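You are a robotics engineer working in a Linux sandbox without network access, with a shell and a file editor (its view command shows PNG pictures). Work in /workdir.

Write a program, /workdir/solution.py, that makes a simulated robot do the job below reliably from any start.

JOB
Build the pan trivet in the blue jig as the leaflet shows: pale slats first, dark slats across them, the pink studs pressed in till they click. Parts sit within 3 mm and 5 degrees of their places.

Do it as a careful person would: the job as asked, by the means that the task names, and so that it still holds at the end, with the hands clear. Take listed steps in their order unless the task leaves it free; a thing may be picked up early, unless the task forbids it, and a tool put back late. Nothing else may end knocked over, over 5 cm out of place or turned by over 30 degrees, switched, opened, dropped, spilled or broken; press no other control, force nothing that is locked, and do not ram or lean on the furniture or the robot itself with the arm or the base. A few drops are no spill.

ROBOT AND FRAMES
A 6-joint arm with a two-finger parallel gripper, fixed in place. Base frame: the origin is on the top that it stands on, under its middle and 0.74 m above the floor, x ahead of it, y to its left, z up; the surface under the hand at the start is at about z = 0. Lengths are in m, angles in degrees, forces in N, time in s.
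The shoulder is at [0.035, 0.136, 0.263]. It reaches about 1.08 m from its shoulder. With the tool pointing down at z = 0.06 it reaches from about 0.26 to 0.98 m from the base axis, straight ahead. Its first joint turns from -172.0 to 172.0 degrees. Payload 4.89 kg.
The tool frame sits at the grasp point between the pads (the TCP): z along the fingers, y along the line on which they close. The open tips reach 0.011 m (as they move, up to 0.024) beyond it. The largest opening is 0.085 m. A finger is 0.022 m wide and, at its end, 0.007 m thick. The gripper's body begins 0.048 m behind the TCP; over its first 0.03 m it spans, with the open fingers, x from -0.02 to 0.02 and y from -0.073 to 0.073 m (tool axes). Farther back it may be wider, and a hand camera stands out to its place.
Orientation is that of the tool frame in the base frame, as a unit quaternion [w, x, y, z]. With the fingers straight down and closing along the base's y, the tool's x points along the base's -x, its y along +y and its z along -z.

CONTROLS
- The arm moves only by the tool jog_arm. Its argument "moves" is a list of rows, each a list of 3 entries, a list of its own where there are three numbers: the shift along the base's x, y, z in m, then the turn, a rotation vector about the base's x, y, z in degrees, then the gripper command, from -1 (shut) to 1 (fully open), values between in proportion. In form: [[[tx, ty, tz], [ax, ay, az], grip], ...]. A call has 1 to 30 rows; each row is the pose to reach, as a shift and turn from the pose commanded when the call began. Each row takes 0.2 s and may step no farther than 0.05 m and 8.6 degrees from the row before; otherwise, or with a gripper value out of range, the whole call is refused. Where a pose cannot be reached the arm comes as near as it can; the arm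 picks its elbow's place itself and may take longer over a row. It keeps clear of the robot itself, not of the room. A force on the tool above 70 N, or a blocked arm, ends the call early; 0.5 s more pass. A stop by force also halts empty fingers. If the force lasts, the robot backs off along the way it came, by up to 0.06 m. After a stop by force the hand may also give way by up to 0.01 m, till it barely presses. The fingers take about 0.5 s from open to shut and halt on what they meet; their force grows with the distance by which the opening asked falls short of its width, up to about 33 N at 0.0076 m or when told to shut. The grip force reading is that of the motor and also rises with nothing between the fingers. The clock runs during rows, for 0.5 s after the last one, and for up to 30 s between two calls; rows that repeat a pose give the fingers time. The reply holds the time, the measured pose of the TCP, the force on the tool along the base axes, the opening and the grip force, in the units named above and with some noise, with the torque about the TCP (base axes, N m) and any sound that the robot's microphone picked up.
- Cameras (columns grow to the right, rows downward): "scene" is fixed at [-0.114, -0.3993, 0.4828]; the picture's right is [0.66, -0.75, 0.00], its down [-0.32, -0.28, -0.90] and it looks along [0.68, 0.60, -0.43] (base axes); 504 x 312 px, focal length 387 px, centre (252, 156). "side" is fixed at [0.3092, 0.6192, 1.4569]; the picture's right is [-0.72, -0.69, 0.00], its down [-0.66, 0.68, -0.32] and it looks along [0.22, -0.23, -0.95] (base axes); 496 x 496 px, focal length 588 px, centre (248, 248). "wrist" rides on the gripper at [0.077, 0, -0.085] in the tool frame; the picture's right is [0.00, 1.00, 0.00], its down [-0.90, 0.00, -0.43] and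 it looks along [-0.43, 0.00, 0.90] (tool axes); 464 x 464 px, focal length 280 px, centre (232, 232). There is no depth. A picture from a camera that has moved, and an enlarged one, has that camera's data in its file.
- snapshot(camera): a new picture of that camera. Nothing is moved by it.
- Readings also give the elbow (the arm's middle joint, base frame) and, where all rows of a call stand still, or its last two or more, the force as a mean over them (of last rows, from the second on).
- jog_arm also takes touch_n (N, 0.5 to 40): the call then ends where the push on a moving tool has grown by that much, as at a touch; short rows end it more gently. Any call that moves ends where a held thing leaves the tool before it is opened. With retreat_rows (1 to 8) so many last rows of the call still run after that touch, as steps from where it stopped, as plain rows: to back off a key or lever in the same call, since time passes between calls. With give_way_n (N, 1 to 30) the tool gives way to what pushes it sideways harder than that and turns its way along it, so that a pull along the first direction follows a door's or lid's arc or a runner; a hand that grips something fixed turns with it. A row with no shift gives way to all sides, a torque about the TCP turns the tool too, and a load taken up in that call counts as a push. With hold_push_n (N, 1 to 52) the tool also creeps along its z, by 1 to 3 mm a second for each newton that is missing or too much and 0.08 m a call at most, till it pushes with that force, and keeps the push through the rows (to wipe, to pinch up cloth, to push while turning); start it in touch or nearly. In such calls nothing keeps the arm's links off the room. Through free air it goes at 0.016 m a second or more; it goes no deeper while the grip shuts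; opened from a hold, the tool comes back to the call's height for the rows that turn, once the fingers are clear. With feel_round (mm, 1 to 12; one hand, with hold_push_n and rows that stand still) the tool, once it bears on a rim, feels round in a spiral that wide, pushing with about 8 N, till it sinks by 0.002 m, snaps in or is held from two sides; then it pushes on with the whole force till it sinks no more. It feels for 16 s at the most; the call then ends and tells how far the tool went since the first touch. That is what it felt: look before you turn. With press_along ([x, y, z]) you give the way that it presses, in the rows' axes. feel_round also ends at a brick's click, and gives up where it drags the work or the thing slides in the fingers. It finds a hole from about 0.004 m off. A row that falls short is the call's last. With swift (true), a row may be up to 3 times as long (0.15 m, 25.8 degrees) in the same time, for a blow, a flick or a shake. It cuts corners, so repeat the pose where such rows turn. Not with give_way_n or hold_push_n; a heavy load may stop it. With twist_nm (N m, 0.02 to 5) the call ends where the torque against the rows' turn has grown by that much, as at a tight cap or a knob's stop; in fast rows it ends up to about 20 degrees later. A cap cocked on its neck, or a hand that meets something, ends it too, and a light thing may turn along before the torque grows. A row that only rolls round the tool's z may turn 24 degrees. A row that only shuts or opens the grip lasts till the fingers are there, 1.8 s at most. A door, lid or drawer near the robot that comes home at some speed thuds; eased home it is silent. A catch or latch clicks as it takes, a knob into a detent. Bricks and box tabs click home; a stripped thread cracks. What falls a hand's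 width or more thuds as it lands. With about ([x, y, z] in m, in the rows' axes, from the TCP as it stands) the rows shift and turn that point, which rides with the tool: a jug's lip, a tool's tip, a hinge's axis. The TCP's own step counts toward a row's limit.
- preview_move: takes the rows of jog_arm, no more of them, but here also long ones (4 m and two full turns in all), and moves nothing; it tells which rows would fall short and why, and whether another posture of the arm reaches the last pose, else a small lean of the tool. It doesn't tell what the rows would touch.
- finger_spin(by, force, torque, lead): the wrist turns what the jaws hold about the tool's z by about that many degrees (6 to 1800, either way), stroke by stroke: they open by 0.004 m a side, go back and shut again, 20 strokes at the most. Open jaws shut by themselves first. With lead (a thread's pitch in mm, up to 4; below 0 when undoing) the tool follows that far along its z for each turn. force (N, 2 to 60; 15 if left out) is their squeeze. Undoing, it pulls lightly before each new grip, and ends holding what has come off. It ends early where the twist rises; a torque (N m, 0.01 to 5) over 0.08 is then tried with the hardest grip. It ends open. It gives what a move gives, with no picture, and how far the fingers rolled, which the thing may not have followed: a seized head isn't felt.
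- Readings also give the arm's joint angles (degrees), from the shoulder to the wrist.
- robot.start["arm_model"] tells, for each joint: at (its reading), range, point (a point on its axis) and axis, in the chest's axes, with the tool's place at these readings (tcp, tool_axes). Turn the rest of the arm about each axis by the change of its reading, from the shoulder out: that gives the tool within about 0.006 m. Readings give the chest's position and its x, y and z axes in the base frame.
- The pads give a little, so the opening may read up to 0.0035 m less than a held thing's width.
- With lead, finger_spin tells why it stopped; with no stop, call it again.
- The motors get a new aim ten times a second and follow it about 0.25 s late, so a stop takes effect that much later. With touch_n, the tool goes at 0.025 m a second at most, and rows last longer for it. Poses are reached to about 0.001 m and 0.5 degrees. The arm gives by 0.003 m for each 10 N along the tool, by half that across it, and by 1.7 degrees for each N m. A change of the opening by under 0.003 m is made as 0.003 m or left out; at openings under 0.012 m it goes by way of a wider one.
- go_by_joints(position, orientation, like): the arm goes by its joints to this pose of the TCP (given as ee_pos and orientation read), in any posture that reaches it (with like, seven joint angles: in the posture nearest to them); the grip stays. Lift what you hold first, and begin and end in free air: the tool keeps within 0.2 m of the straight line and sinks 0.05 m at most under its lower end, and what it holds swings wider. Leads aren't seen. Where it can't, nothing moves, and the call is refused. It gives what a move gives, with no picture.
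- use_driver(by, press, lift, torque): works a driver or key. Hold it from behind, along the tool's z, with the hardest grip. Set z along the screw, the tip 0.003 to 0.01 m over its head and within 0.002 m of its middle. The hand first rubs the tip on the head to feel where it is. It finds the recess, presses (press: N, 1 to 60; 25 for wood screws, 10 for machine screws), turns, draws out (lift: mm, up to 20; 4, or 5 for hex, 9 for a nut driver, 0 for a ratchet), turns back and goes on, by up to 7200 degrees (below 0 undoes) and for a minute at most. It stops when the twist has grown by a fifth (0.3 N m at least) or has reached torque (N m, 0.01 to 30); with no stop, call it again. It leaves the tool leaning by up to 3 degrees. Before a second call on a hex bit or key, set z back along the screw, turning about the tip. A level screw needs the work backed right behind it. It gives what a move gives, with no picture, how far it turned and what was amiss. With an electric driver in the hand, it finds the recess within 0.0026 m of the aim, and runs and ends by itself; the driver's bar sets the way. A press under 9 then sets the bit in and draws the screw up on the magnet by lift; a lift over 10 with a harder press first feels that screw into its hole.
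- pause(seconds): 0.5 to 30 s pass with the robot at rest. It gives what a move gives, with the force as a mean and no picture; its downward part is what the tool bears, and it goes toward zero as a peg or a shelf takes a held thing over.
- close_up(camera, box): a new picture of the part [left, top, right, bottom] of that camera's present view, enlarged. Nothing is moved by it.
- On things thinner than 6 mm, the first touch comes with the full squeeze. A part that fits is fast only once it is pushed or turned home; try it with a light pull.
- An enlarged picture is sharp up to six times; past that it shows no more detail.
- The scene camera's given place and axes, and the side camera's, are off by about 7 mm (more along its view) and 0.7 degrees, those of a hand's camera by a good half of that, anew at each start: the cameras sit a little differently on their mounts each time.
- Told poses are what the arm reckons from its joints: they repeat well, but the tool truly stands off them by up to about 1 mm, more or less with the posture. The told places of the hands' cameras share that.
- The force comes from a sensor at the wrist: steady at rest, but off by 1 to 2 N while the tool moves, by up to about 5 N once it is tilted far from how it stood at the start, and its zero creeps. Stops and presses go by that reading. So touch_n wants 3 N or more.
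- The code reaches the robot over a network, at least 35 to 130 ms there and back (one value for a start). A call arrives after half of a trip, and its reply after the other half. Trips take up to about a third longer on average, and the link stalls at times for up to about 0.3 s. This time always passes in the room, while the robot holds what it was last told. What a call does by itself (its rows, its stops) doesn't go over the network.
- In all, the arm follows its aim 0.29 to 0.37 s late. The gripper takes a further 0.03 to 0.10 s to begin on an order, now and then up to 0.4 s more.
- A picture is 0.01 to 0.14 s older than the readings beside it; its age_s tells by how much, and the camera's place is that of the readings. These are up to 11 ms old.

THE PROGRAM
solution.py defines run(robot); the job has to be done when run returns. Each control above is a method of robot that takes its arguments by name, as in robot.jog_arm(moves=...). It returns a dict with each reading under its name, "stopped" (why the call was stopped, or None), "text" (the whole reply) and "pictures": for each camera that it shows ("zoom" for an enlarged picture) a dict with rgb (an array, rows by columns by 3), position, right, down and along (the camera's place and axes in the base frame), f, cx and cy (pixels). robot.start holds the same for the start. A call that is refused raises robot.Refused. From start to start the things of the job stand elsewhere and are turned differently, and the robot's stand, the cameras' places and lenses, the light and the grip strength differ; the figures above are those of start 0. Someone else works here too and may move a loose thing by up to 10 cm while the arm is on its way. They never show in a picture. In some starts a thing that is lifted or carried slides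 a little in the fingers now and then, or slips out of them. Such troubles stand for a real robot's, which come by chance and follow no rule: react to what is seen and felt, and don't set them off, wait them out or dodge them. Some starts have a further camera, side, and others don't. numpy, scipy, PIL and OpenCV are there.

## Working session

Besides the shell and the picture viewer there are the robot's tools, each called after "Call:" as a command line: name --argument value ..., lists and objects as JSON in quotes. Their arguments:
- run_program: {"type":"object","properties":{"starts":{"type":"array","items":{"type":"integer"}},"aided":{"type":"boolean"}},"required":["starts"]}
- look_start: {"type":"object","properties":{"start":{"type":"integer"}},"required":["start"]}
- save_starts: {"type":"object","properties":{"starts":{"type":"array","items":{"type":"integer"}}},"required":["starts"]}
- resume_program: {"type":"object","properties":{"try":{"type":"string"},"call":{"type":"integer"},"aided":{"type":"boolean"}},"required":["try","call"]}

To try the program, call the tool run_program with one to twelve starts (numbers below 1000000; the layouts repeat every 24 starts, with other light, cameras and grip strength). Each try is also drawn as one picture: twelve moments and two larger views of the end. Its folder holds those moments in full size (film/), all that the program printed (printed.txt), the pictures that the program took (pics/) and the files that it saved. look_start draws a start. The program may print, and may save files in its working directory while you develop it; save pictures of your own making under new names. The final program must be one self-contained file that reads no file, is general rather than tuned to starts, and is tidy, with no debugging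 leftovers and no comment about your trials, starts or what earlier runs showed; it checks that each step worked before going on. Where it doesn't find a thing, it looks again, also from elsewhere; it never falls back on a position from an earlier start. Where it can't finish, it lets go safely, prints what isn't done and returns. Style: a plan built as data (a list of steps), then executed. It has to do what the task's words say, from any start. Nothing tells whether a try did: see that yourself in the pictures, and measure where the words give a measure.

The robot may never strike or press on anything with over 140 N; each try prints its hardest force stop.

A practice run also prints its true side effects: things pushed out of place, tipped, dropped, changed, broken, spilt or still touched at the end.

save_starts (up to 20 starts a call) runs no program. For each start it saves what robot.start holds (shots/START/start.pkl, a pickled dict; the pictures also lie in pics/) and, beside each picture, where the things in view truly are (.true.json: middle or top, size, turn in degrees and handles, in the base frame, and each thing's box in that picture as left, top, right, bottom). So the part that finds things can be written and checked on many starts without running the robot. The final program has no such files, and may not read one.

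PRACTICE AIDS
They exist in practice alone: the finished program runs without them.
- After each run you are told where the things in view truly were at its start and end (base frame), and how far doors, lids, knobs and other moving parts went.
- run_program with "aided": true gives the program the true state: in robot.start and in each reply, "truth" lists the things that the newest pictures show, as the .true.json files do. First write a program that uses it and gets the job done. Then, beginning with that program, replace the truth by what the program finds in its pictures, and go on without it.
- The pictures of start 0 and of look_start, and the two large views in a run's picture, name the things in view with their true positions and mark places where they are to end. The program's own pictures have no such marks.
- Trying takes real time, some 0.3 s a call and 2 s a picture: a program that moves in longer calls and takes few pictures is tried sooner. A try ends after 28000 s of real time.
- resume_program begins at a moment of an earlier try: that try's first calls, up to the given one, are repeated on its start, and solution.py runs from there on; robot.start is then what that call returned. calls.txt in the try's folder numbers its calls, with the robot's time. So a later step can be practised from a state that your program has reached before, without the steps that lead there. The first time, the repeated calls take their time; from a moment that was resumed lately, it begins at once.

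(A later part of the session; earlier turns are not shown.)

View /workdir/dev/m_side0.png

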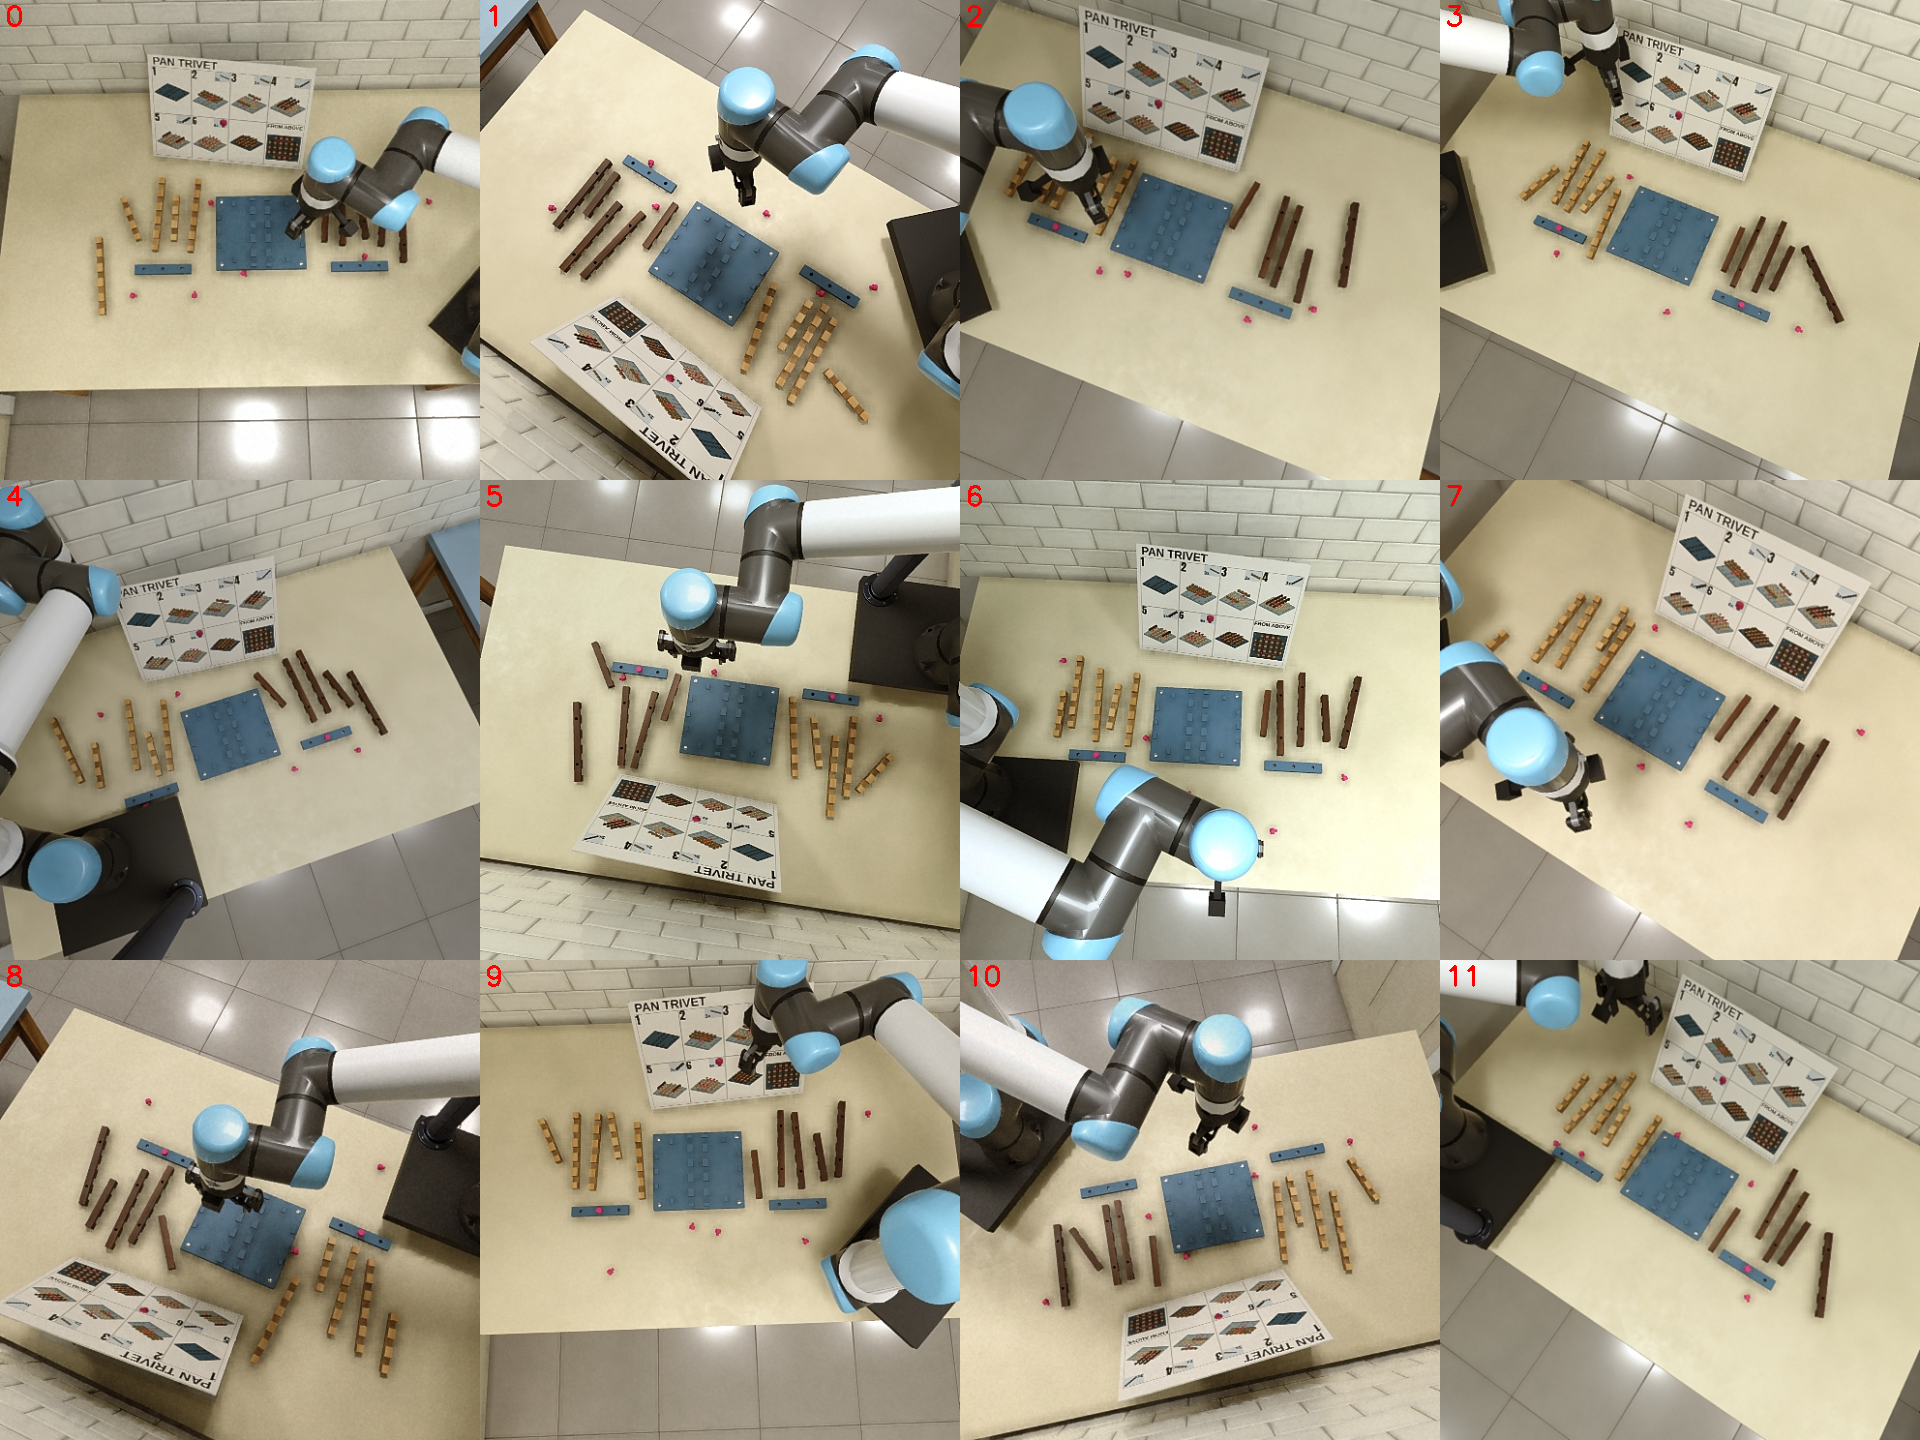

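View /workdir/dev/m_wrist0.png

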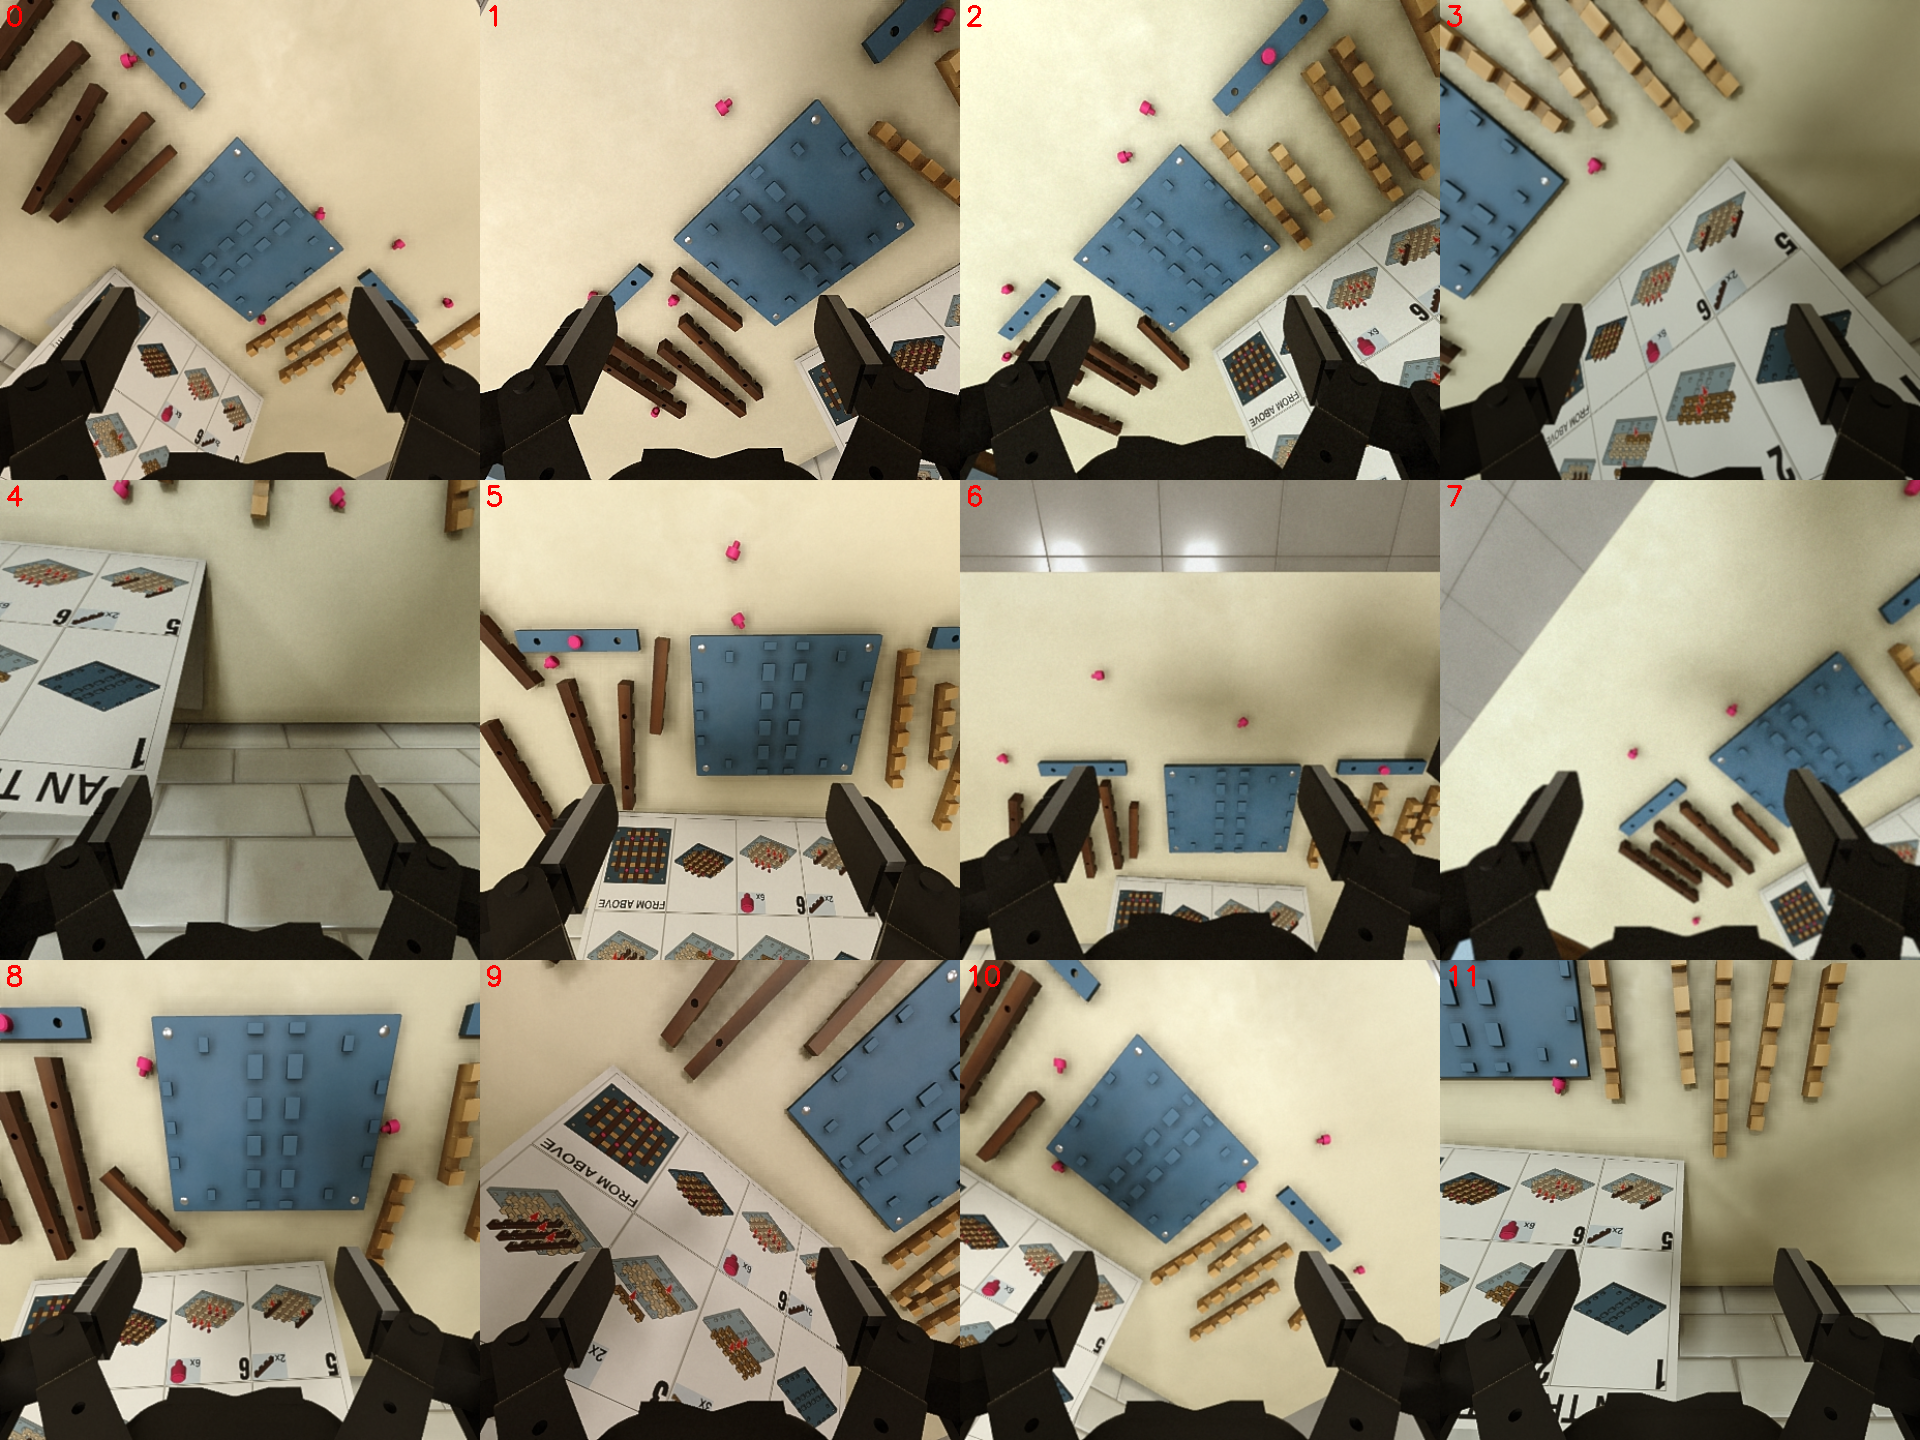

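View /workdir/dev/m_side1.png

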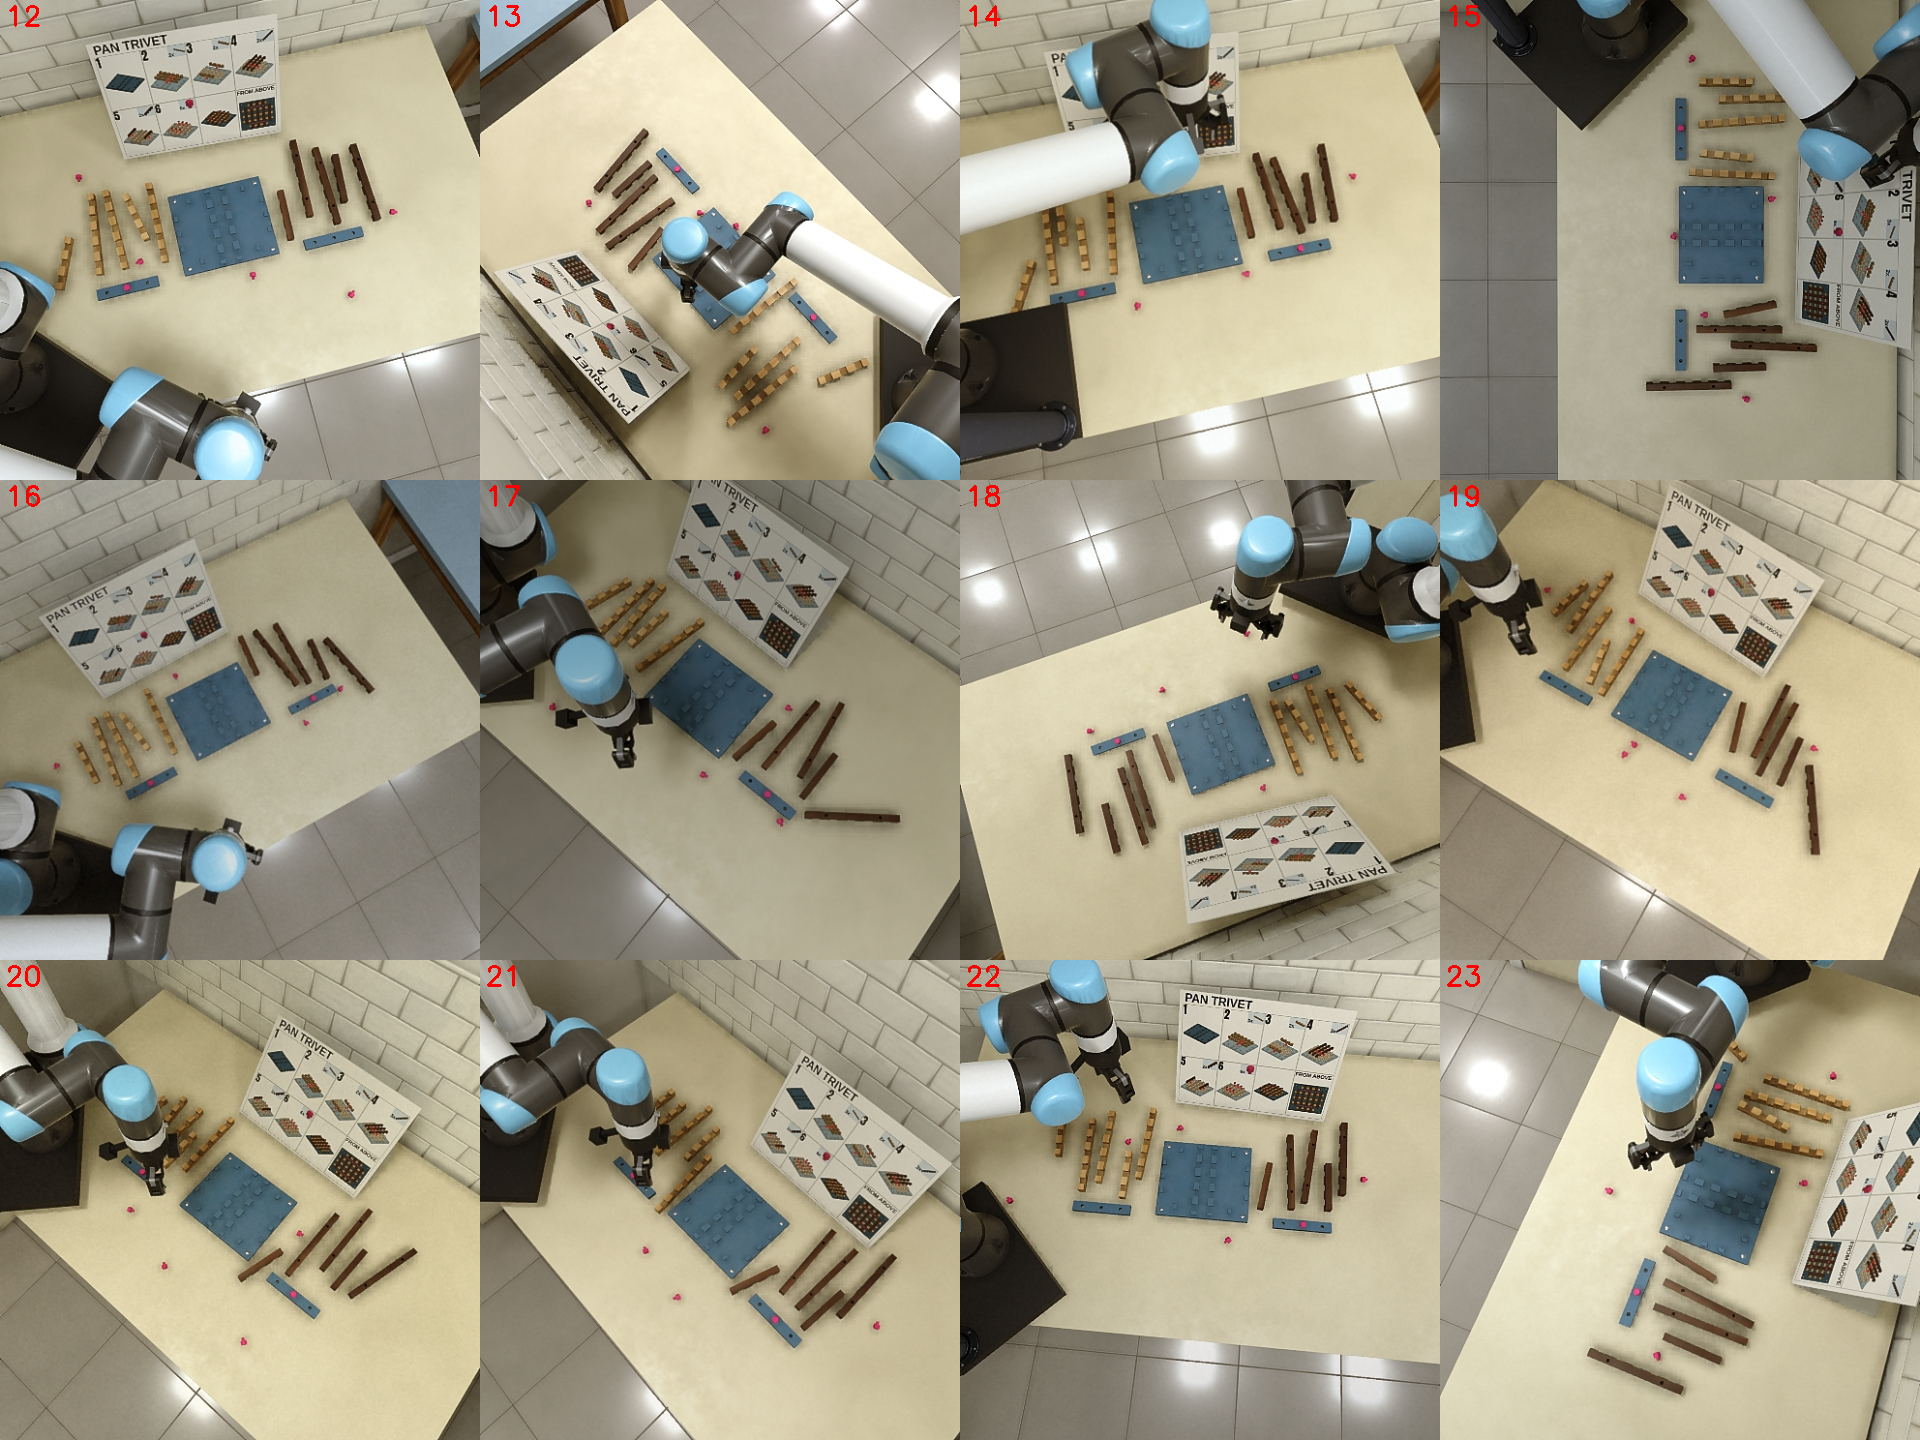

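```bash
cd /workdir; cat > dev/tr.py <<'E'
import json,glob
for s in range(24):
    T={}
    for cam in ('side','scene','wrist'):
        for t in json.load(open(f'shots/{s}/pics/000_{cam}.true.json'))['things']:
            T[(t['name'],tuple(t['centre']))]=t
    print(s,len(T), 'slat tilts',set(t['tilt'] for t in T.values() if 'slat' in t['name']), set(tuple(t['size']) for t in T.values()), set(k for t in T.values() for k in t)-{'name','centre','size','yaw','tilt','foot_top_z','box'}, set(t['name'] for t in T.values())-{'long pale slat','short pale slat','long dark slat','short dark slat','silicone stud'})
    print('    ',[(t['centre'],t['tilt']) for t in T.values() if 'stud' in t['name']])
E
python3 dev/tr.py
```

```text
0 16 slat tilts {0} {(0.21, 0.016, 0.022), (0.015, 0.015, 0.018), (0.13, 0.016, 0.022)} set() set()
     [([0.742, 0.58, 0.008], 90), ([0.631, 0.467, 0.008], 90), ([0.78, 0.256, 0.008], 90), ([0.576, 0.337, 0.008], 90), ([0.379, 0.082, 0.008], 90), ([0.356, -0.164, 0.008], 90)]
1 16 slat tilts {0} {(0.21, 0.016, 0.022), (0.015, 0.015, 0.018), (0.13, 0.016, 0.022)} set() set()
     [([0.2, -0.086, 0.008], 90), ([0.327, -0.097, 0.008], 90), ([0.403, -0.314, 0.008], 90), ([0.668, -0.389, 0.008], 90), ([0.66, -0.503, 0.008], 90), ([0.918, -0.438, 0.008], 90)]
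2 16 slat tilts {0} {(0.42, 0.193, 0.265), (0.21, 0.016, 0.022), (0.015, 0.015, 0.018), (0.13, 0.016, 0.022)} set() {'leaflet'}
     [([0.336, -0.074, 0.013], 0), ([0.391, -0.215, 0.008], 90), ([0.447, -0.249, 0.008], 90), ([0.66, -0.466, 0.008], 90), ([0.806, -0.506, 0.008], 90)]
3 16 slat tilts {0} {(0.21, 0.016, 0.022), (0.015, 0.015, 0.018), (0.13, 0.016, 0.022)} set() set()
     [([0.308, -0.209, 0.008], 90), ([0.336, -0.145, 0.013], 0), ([0.564, -0.064, 0.008], 90), ([0.522, -0.459, 0.008], 90), ([0.704, -0.513, 0.013], 0), ([0.813, -0.621, 0.008], 90)]
4 16 slat tilts {0} {(0.42, 0.193, 0.265), (0.21, 0.016, 0.022), (0.015, 0.015, 0.018), (0.13, 0.016, 0.022)} set() {'leaflet'}
     [([0.458, -0.056, 0.008], 90), ([0.446, -0.288, 0.008], 90), ([0.128, -0.543, 0.008], 90), ([0.185, -0.66, 0.013], 0), ([0.123, -0.731, 0.008], 90)]
5 16 slat tilts {0} {(0.21, 0.016, 0.022), (0.015, 0.015, 0.018), (0.13, 0.016, 0.022)} set() set()
     [([0.223, -0.106, 0.008], 90), ([0.185, -0.24, 0.013], 0), ([0.164, -0.558, 0.008], 90), ([0.087, -0.566, 0.008], 90), ([0.185, -0.76, 0.013], 0), ([0.214, -0.803, 0.008], 90)]
6 15 slat tilts {0} {(0.21, 0.016, 0.022), (0.015, 0.015, 0.018), (0.13, 0.016, 0.022)} set() set()
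     [([0.185, -0.24, 0.013], 0), ([0.24, -0.367, 0.008], 90), ([0.099, -0.489, 0.008], 90), ([0.018, -0.71, 0.008], 90), ([0.165, -0.892, 0.008], 90)]
7 16 slat tilts {0} {(0.21, 0.016, 0.022), (0.015, 0.015, 0.018), (0.13, 0.016, 0.022)} set() set()
     [([0.254, -0.135, 0.008], 90), ([0.336, -0.074, 0.013], 0), ([0.628, 0.018, 0.008], 90), ([0.515, -0.313, 0.008], 90), ([0.588, -0.464, 0.008], 90), ([1.029, -0.358, 0.008], 90)]
8 16 slat tilts {0} {(0.21, 0.016, 0.022), (0.015, 0.015, 0.018), (0.13, 0.016, 0.022)} set() set()
     [([0.0, -0.247, 0.008], 90), ([0.185, -0.24, 0.013], 0), ([0.288, -0.368, 0.008], 90), ([0.225, -0.634, 0.008], 90), ([0.185, -0.76, 0.013], 0), ([0.071, -0.865, 0.008], 90)]
9 16 slat tilts {0} {(0.21, 0.016, 0.022), (0.015, 0.015, 0.018), (0.13, 0.016, 0.022)} set() set()
     [([0.536, 0.497, 0.008], 90), ([0.668, 0.407, 0.013], 0), ([0.403, 0.238, 0.008], 90), ([0.463, 0.271, 0.008], 90), ([0.224, 0.099, 0.008], 90), ([0.325, -0.279, 0.008], 90)]
10 16 slat tilts {0} {(0.21, 0.016, 0.022), (0.015, 0.015, 0.018), (0.13, 0.016, 0.022)} set() set()
     [([0.773, 0.513, 0.008], 90), ([0.532, 0.403, 0.008], 90), ([0.607, 0.288, 0.008], 90), ([0.576, 0.005, 0.008], 90), ([0.434, 0.036, 0.008], 90), ([0.346, -0.287, 0.008], 90)]
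11 16 slat tilts {0} {(0.21, 0.016, 0.022), (0.015, 0.015, 0.018), (0.13, 0.016, 0.022)} set() set()
     [([0.202, -0.159, 0.008], 90), ([0.212, -0.235, 0.008], 90), ([0.401, -0.42, 0.008], 90), ([0.386, -0.658, 0.008], 90), ([0.185, -0.76, 0.013], 0), ([0.125, -0.796, 0.008], 90)]
12 16 slat tilts {0} {(0.21, 0.016, 0.022), (0.015, 0.015, 0.018), (0.13, 0.016, 0.022)} set() set()
     [([0.505, 0.197, 0.008], 90), ([0.336, -0.074, 0.013], 0), ([0.518, -0.319, 0.008], 90), ([0.403, -0.061, 0.008], 90), ([0.604, -0.545, 0.008], 90), ([0.843, -0.54, 0.008], 90)]
13 16 slat tilts {0} {(0.21, 0.016, 0.022), (0.015, 0.015, 0.018), (0.13, 0.016, 0.022)} set() set()
     [([0.408, 0.095, 0.008], 90), ([0.3, -0.18, 0.013], 0), ([0.504, -0.403, 0.008], 90), ([0.599, -0.435, 0.008], 90), ([0.668, -0.548, 0.013], 0), ([0.892, -0.442, 0.008], 90)]
14 16 slat tilts {0} {(0.42, 0.193, 0.265), (0.21, 0.016, 0.022), (0.015, 0.015, 0.018), (0.13, 0.016, 0.022)} set() {'leaflet'}
     [([0.185, -0.24, 0.013], 0), ([0.154, -0.619, 0.008], 90), ([0.13, -0.358, 0.008], 90), ([0.185, -0.76, 0.013], 0), ([0.347, -0.946, 0.008], 90)]
15 16 slat tilts {0} {(0.21, 0.016, 0.022), (0.015, 0.015, 0.018), (0.13, 0.016, 0.022)} set() set()
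     [([0.198, 0.101, 0.008], 90), ([0.301, -0.039, 0.013], 0), ([0.473, -0.236, 0.008], 90), ([0.581, 0.001, 0.008], 90), ([0.665, -0.323, 0.008], 90), ([0.886, -0.396, 0.008], 90)]
16 16 slat tilts {0} {(0.21, 0.016, 0.022), (0.015, 0.015, 0.018), (0.13, 0.016, 0.022)} set() set()
     [([0.3, 0.13, 0.008], 90), ([0.336, -0.145, 0.013], 0), ([0.63, -0.512, 0.008], 90), ([0.651, -0.108, 0.008], 90), ([0.704, -0.513, 0.013], 0), ([0.76, -0.584, 0.008], 90)]
17 16 slat tilts {0} {(0.21, 0.016, 0.022), (0.015, 0.015, 0.018), (0.13, 0.016, 0.022)} set() set()
     [([0.175, -0.214, 0.008], 90), ([0.279, -0.174, 0.008], 90), ([0.528, -0.418, 0.008], 90), ([0.747, -0.273, 0.008], 90), ([0.668, -0.477, 0.013], 0), ([0.691, -0.543, 0.007], 90)]
18 16 slat tilts {0} {(0.21, 0.016, 0.022), (0.015, 0.015, 0.018), (0.13, 0.016, 0.022)} set() set()
     [([0.27, -0.248, 0.008], 90), ([0.336, -0.074, 0.013], 0), ([0.65, -0.034, 0.008], 90), ([0.523, -0.397, 0.008], 90), ([0.704, -0.442, 0.013], 0), ([0.71, -0.524, 0.008], 90)]
19 16 slat tilts {0} {(0.21, 0.016, 0.022), (0.015, 0.015, 0.018), (0.13, 0.016, 0.022)} set() set()
     [([0.378, 0.19, 0.008], 90), ([0.582, 0.033, 0.008], 90), ([0.506, -0.301, 0.008], 90), ([0.477, -0.322, 0.008], 90), ([0.589, -0.461, 0.008], 90), ([0.938, -0.429, 0.008], 90)]
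20 16 slat tilts {0} {(0.21, 0.016, 0.022), (0.015, 0.015, 0.018), (0.13, 0.016, 0.022)} set() set()
     [([0.268, -0.215, 0.008], 90), ([0.301, -0.11, 0.013], 0), ([0.353, -0.373, 0.008], 90), ([0.709, -0.321, 0.008], 90), ([0.668, -0.477, 0.013], 0), ([0.536, -0.575, 0.008], 90)]
21 15 slat tilts {0} {(0.21, 0.016, 0.022), (0.015, 0.015, 0.018), (0.13, 0.016, 0.022)} set() set()
     [([0.37, -0.109, 0.013], 0), ([0.417, -0.311, 0.008], 90), ([0.503, -0.428, 0.008], 90), ([0.737, -0.476, 0.013], 0), ([0.977, -0.482, 0.008], 90)]
22 16 slat tilts {0} {(0.21, 0.016, 0.022), (0.015, 0.015, 0.018), (0.13, 0.016, 0.022)} set() set()
     [([0.164, 0.099, 0.008], 90), ([0.505, 0.035, 0.008], 90), ([0.53, -0.349, 0.008], 90), ([0.637, -0.024, 0.008], 90), ([0.704, -0.442, 0.013], 0), ([0.92, -0.457, 0.008], 90)]
23 16 slat tilts {0} {(0.21, 0.016, 0.022), (0.015, 0.015, 0.018), (0.13, 0.016, 0.022)} set() set()
     [([0.383, 0.094, 0.008], 90), ([0.301, -0.18, 0.013], 0), ([0.598, -0.103, 0.008], 90), ([0.429, -0.519, 0.008], 90), ([0.668, -0.548, 0.013], 0), ([0.808, -0.562, 0.008], 90)]
```

```bash
cd /workdir; cat > solution.py <<'E'
import numpy as np, pickle, os, sys
def run(robot):
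    print(os.getcwd(), sys.version, [m for m in dir(robot) if not m.startswith('_')])
    r=robot.close_up(camera='side', box=[215,5,405,140])
    print(r['text']); print({k:(v.shape if k=='rgb' else v) for k,v in r['pictures']['zoom'].items()})
    for b in ([220,25,310,115],[305,25,395,115],[220,60,310,150],[305,60,395,150]):
        r=robot.close_up(camera='side', box=b)
    r=robot.close_up(camera='side', box=[195,175,305,285])
    r=robot.snapshot(camera='wrist')
    print(r['text'])
    r=robot.jog_arm(moves=[[[0,0,0.01],[0,0,0],1]])
    print(r['text'], r.keys(), r['pictures'].keys())
    print(r.get('truth'))
E
```

```text
(no output)
```

Call:
run_program --starts '[22]' --aided true

```text
start 22: the program ran to its end; ended at 2 s after 8 calls; force stops 0; side effects: none; picture: runs/003_start22/film.png
truly, at the start (base frame, m): long pale slat middle [0.538, -0.003, 0.011], turned 41.0 degrees; short pale slat middle [0.439, -0.041, 0.011], turned 45.0 degrees; long pale slat middle [0.447, 0.06, 0.011], turned 43.0 degrees; long pale slat middle [0.395, 0.073, 0.011], turned 46.0 degrees; short pale slat middle [0.374, 0.17, 0.011], turned -130.0 degrees; short dark slat middle [0.702, -0.302, 0.011], turned 36.0 degrees; long dark slat middle [0.782, -0.315, 0.011], turned 47.0 degrees; long dark slat middle [0.832, -0.336, 0.011], turned 38.0 degrees; short dark slat middle [0.827, -0.41, 0.011], turned 45.0 degrees; long dark slat middle [0.917, -0.378, 0.011], turned 43.0 degrees; silicone stud middle [0.164, 0.099, 0.008], turned 91.0 degrees; silicone stud middle [0.505, 0.035, 0.008], turned 15.0 degrees; silicone stud middle [0.53, -0.349, 0.008], turned 177.0 degrees; silicone stud middle [0.637, -0.024, 0.008], turned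 174.0 degrees; silicone stud middle [0.704, -0.442, 0.013], turned -45.0 degrees; silicone stud middle [0.92, -0.457, 0.008], turned -40.0 degrees
truly, at the end (base frame, m): long pale slat middle [0.538, -0.003, 0.011], turned 41.0 degrees; short pale slat middle [0.439, -0.041, 0.011], turned 45.0 degrees; long pale slat middle [0.447, 0.06, 0.011], turned 43.0 degrees; long pale slat middle [0.395, 0.073, 0.011], turned 46.0 degrees; short pale slat middle [0.374, 0.17, 0.011], turned -130.0 degrees; short dark slat middle [0.702, -0.302, 0.011], turned 36.0 degrees; long dark slat middle [0.782, -0.315, 0.011], turned 47.0 degrees; long dark slat middle [0.832, -0.336, 0.011], turned 38.0 degrees; short dark slat middle [0.827, -0.41, 0.011], turned 45.0 degrees; long dark slat middle [0.917, -0.378, 0.011], turned 43.0 degrees; silicone stud middle [0.164, 0.099, 0.008], turned 91.0 degrees; silicone stud middle [0.505, 0.035, 0.008], turned 15.0 degrees; silicone stud middle [0.53, -0.349, 0.008], turned 177.0 degrees; silicone stud middle [0.637, -0.024, 0.008], turned 174.0 degrees; silicone stud middle [0.704, -0.442, 0.013], turned -45.0 degrees; silicone stud middle [0.92, -0.457, 0.008], turned -40.0 degrees
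rce', 'ft_torque', 'gripper_width', 'grip_force', 'joint angles', 'elbow', "joints allow a turn about the tool's z of", 'chest position', 'chest axes', 'truth', 'pictures']) dict_keys([])
[{'name': 'long pale slat', 'centre': [0.538, -0.003, 0.011], 'size': [0.21, 0.016, 0.022], 'yaw': 41.0, 'tilt': 0, 'foot_top_z': [0.0, 0.022]}, {'name': 'short pale slat', 'centre': [0.439, -0.041, 0.011], 'size': [0.13, 0.016, 0.022], 'yaw': 45.0, 'tilt': 0, 'foot_top_z': [0.0, 0.022]}, {'name': 'long pale slat', 'centre': [0.447, 0.06, 0.011], 'size': [0.21, 0.016, 0.022], 'yaw': 43.0, 'tilt': 0, 'foot_top_z': [0.0, 0.022]}, {'name': 'long pale slat', 'centre': [0.395, 0.073, 0.011], 'size': [0.21, 0.016, 0.022], 'yaw': 46.0, 'tilt': 0, 'foot_top_z': [0.0, 0.022]}, {'name': 'short pale slat', 'centre': [0.374, 0.17, 0.011], 'size': [0.13, 0.016, 0.022], 'yaw': -130.0, 'tilt': 0, 'foot_top_z': [0.0, 0.022]}, {'name': 'short dark slat', 'centre': [0.702, -0.302, 0.011], 'size': [0.13, 0.016, 0.022], 'yaw': 36.0, 'tilt': 0, 'foot_top_z': [0.0, 0.022]}, {'name': 'long dark slat', 'centre': [0.782, -0.315, 0.011], 'size': [0.21, 0.016, 0.022], 'yaw': 47.0, 'tilt': 0, 'foot_top_z': [0.0, 0.022]}, {'name': 'long dark slat', 'centre': [0.832, -0.336, 0.011], 'size': [0.21, 0.016, 0.022], 'yaw': 38.0, 'tilt': 0, 'foot_top_z': [0.0, 0.022]}, {'name': 'short dark slat', 'centre': [0.827, -0.41, 0.011], 'size': [0.13, 0.016, 0.022], 'yaw': 45.0, 'tilt': 0, 'foot_top_z': [0.0, 0.022]}, {'name': 'long dark slat', 'centre': [0.917, -0.378, 0.011], 'size': [0.21, 0.016, 0.022], 'yaw': 43.0, 'tilt': 0, 'foot_top_z': [0.0, 0.022]}, {'name': 'silicone stud', 'centre': [0.164, 0.099, 0.008], 'size': [0.015, 0.015, 0.018], 'yaw': 91.0, 'tilt': 90, 'foot_top_z': [0.0, 0.015]}, {'name': 'silicone stud', 'centre':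 [0.505, 0.035, 0.008], 'size': [0.015, 0.015, 0.018], 'yaw': 15.0, 'tilt': 90, 'foot_top_z': [0.0, 0.015]}, {'name': 'silicone stud', 'centre': [0.53, -0.349, 0.008], 'size': [0.015, 0.015, 0.018], 'yaw': 177.0, 'tilt': 90, 'foot_top_z': [0.0, 0.015]}, {'name': 'silicone stud', 'centre': [0.637, -0.024, 0.008], 'size': [0.015, 0.015, 0.018], 'yaw': 174.0, 'tilt': 90, 'foot_top_z': [0.0, 0.015]}, {'name': 'silicone stud', 'centre': [0.704, -0.442, 0.013], 'size': [0.015, 0.015, 0.018], 'yaw': -45.0, 'tilt': 0, 'foot_top_z': [0.004, 0.022]}, {'name': 'silicone stud', 'centre': [0.92, -0.457, 0.008], 'size': [0.015, 0.015, 0.018], 'yaw': -40.0, 'tilt': 90, 'foot_top_z': [0.0, 0.015]}]
```

```bash
cd /workdir; ls -R runs | head -60; head -c 3500 runs/003_start22/printed.txt; cat runs/003_start22/calls.txt
```

```text
runs:
003_start22

runs/003_start22:
calls.txt
film
film.png
pics
printed.txt
solution.py

runs/003_start22/film:
00_0s.png
01_0s.png
02_0s.png
03_0s.png
04_0s.png
05_0s.png
06_2s.png
07_2s.png
08_2s.png
09_2s.png
10_2s.png
11_2s.png

runs/003_start22/pics:
000_scene.json
000_scene.png
000_side.json
000_side.png
000_wrist.json
000_wrist.png
001_zoom.json
001_zoom.png
002_zoom.json
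002_zoom.png
003_zoom.json
003_zoom.png
004_zoom.json
004_zoom.png
005_zoom.json
005_zoom.png
006_zoom.json
006_zoom.png
007_wrist.json
007_wrist.png
/workdir/runs/003_start22 3.13.15 (main, Aug  5 2026, 12:25:43) [GCC 15.3.0] ['Refused', 'start']
2.61 times; it has an f, cx and cy of its own
{'position': array([ 0.3121, -0.4978,  1.0846]), 'right': array([ 0.7694, -0.6387,  0.    ]), 'down': array([-0.6053, -0.7291, -0.3194]), 'along': array([ 0.204 ,  0.2457, -0.9476]), 'f': 1169.6, 'cx': 86.1, 'cy': 647.4, 'age_s': 0.033, 'rgb': (496, 496, 3)}
taken
time_s: 2.0
ee_pos: [0.5077, 0.0238, 0.3026]
orientation: [0.001, 0.0, 1.0, 0.001]
force: [-0.6, 0.0, -0.4]
ft_torque: [-0.01, -0.08, -0.01]
gripper_width: 0.0853
grip_force: 0.1
joint angles: [-14.4, -5.2, 0.0, 116.3, 111.2, 89.9, -14.4]
elbow: [0.025, 0.016, 0.6861]
joints allow a turn about the tool's z of: [190.0, -160.0]
chest position: [-0.0001, -0.0001, 0.2631]
chest axes: [[1.0, 0.0, 0.0], [0.0, 1.0, 0.0], [0.0, 0.0, 1.0]] dict_keys(['stopped', 'text', 'time_s', 'ee_pos', 'orientation', 'force', 'ft_torque', 'gripper_width', 'grip_force', 'joint angles', 'elbow', "joints allow a turn about the tool's z of", 'chest position', 'chest axes', 'truth', 'pictures']) dict_keys([])
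[{'name': 'long pale slat', 'centre': [0.538, -0.003, 0.011], 'size': [0.21, 0.016, 0.022], 'yaw': 41.0, 'tilt': 0, 'foot_top_z': [0.0, 0.022]}, {'name': 'short pale slat', 'centre': [0.439, -0.041, 0.011], 'size': [0.13, 0.016, 0.022], 'yaw': 45.0, 'tilt': 0, 'foot_top_z': [0.0, 0.022]}, {'name': 'long pale slat', 'centre': [0.447, 0.06, 0.011], 'size': [0.21, 0.016, 0.022], 'yaw': 43.0, 'tilt': 0, 'foot_top_z': [0.0, 0.022]}, {'name': 'long pale slat', 'centre': [0.395, 0.073, 0.011], 'size': [0.21, 0.016, 0.022], 'yaw': 46.0, 'tilt': 0, 'foot_top_z': [0.0, 0.022]}, {'name': 'short pale slat', 'centre': [0.374, 0.17, 0.011], 'size': [0.13, 0.016, 0.022], 'yaw': -130.0, 'tilt': 0, 'foot_top_z': [0.0, 0.022]}, {'name': 'short dark slat', 'centre': [0.702, -0.302, 0.011], 'size': [0.13, 0.016, 0.022], 'yaw': 36.0, 'tilt': 0, 'foot_top_z': [0.0, 0.022]}, {'name': 'long dark slat', 'centre': [0.782, -0.315, 0.011], 'size': [0.21, 0.016, 0.022], 'yaw': 47.0, 'tilt': 0, 'foot_top_z': [0.0, 0.022]}, {'name': 'long dark slat', 'centre': [0.832, -0.336, 0.011], 'size': [0.21, 0.016, 0.022], 'yaw': 38.0, 'tilt': 0, 'foot_top_z': [0.0, 0.022]}, {'name': 'short dark slat', 'centre': [0.827, -0.41, 0.011], 'size': [0.13, 0.016, 0.022], 'yaw': 45.0, 'tilt': 0, 'foot_top_z': [0.0, 0.022]}, {'name': 'long dark slat', 'centre': [0.917, -0.378, 0.011], 'size': [0.21, 0.016, 0.022], 'yaw': 43.0, 'tilt': 0, 'foot_top_z': [0.0, 0.022]}, {'name': 'silicone stud', 'centre': [0.164, 0.099, 0.008], 'size': [0.015, 0.015, 0.018], 'yaw': 91.0, 'tilt': 90, 'foot_top_z': [0.0, 0.015]}, {'name': 'silicone stud', 'centre': [0.505, 0.035, 0.008], 'size': [0.015, 0.015, 0.018], 'yaw': 15.0, 'tilt': 90, 'foot_top_z': [0.0, 0.015]}, {'name': 'silicone stud', 'centre': [0.53, -0.349, 0.008], 'size': [0.015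, 0.015, 0.018], 'yaw': 177.0, 'tilt': 90, 'foot_top_z': [0.0, 0.015]}, {'name': 'silicone stud', 'centre': [0.637, -0.024, 0.008], 'size': [0.015, 0.015, 0.018], 'yaw': 174.0, 'tilt': 90, 'foot_top_z': [0.0, 0.015]}, {'name': 'silicone stud', 'centre': [0.704, -0.442, 0.013], 'size': [0.015, 0.015, 0.018], 'yaw': -45.0, 'tilt': 0, 'foot_top_z': [0.004, 0.022]}, {'name': 'silicone stud', 'centre': [0.92, -0.457, 0.008], 'size': [0.015, 0.015, 0.018], 'yaw': -40.0, 'tilt': 90, 'foot_top_z': [0.0, 0.015]}]
1 0.1 s close_up
2 0.2 s close_up
3 0.4 s close_up
4 0.5 s close_up
5 0.7 s close_up
6 0.8 s close_up
7 1.0 s snapshot
8 2.0 s jog_arm
```

```bash
cd /workdir; python3 -c "
import cv2,numpy as np
I=[cv2.imread(f'runs/003_start22/pics/00{i}_zoom.png') for i in range(1,7)]
cv2.imwrite('dev/a.png',np.vstack([np.hstack([I[1],I[2],I[0]]),np.hstack([I[3],I[4],I[5]])]))"
```

```text
(no output)
```

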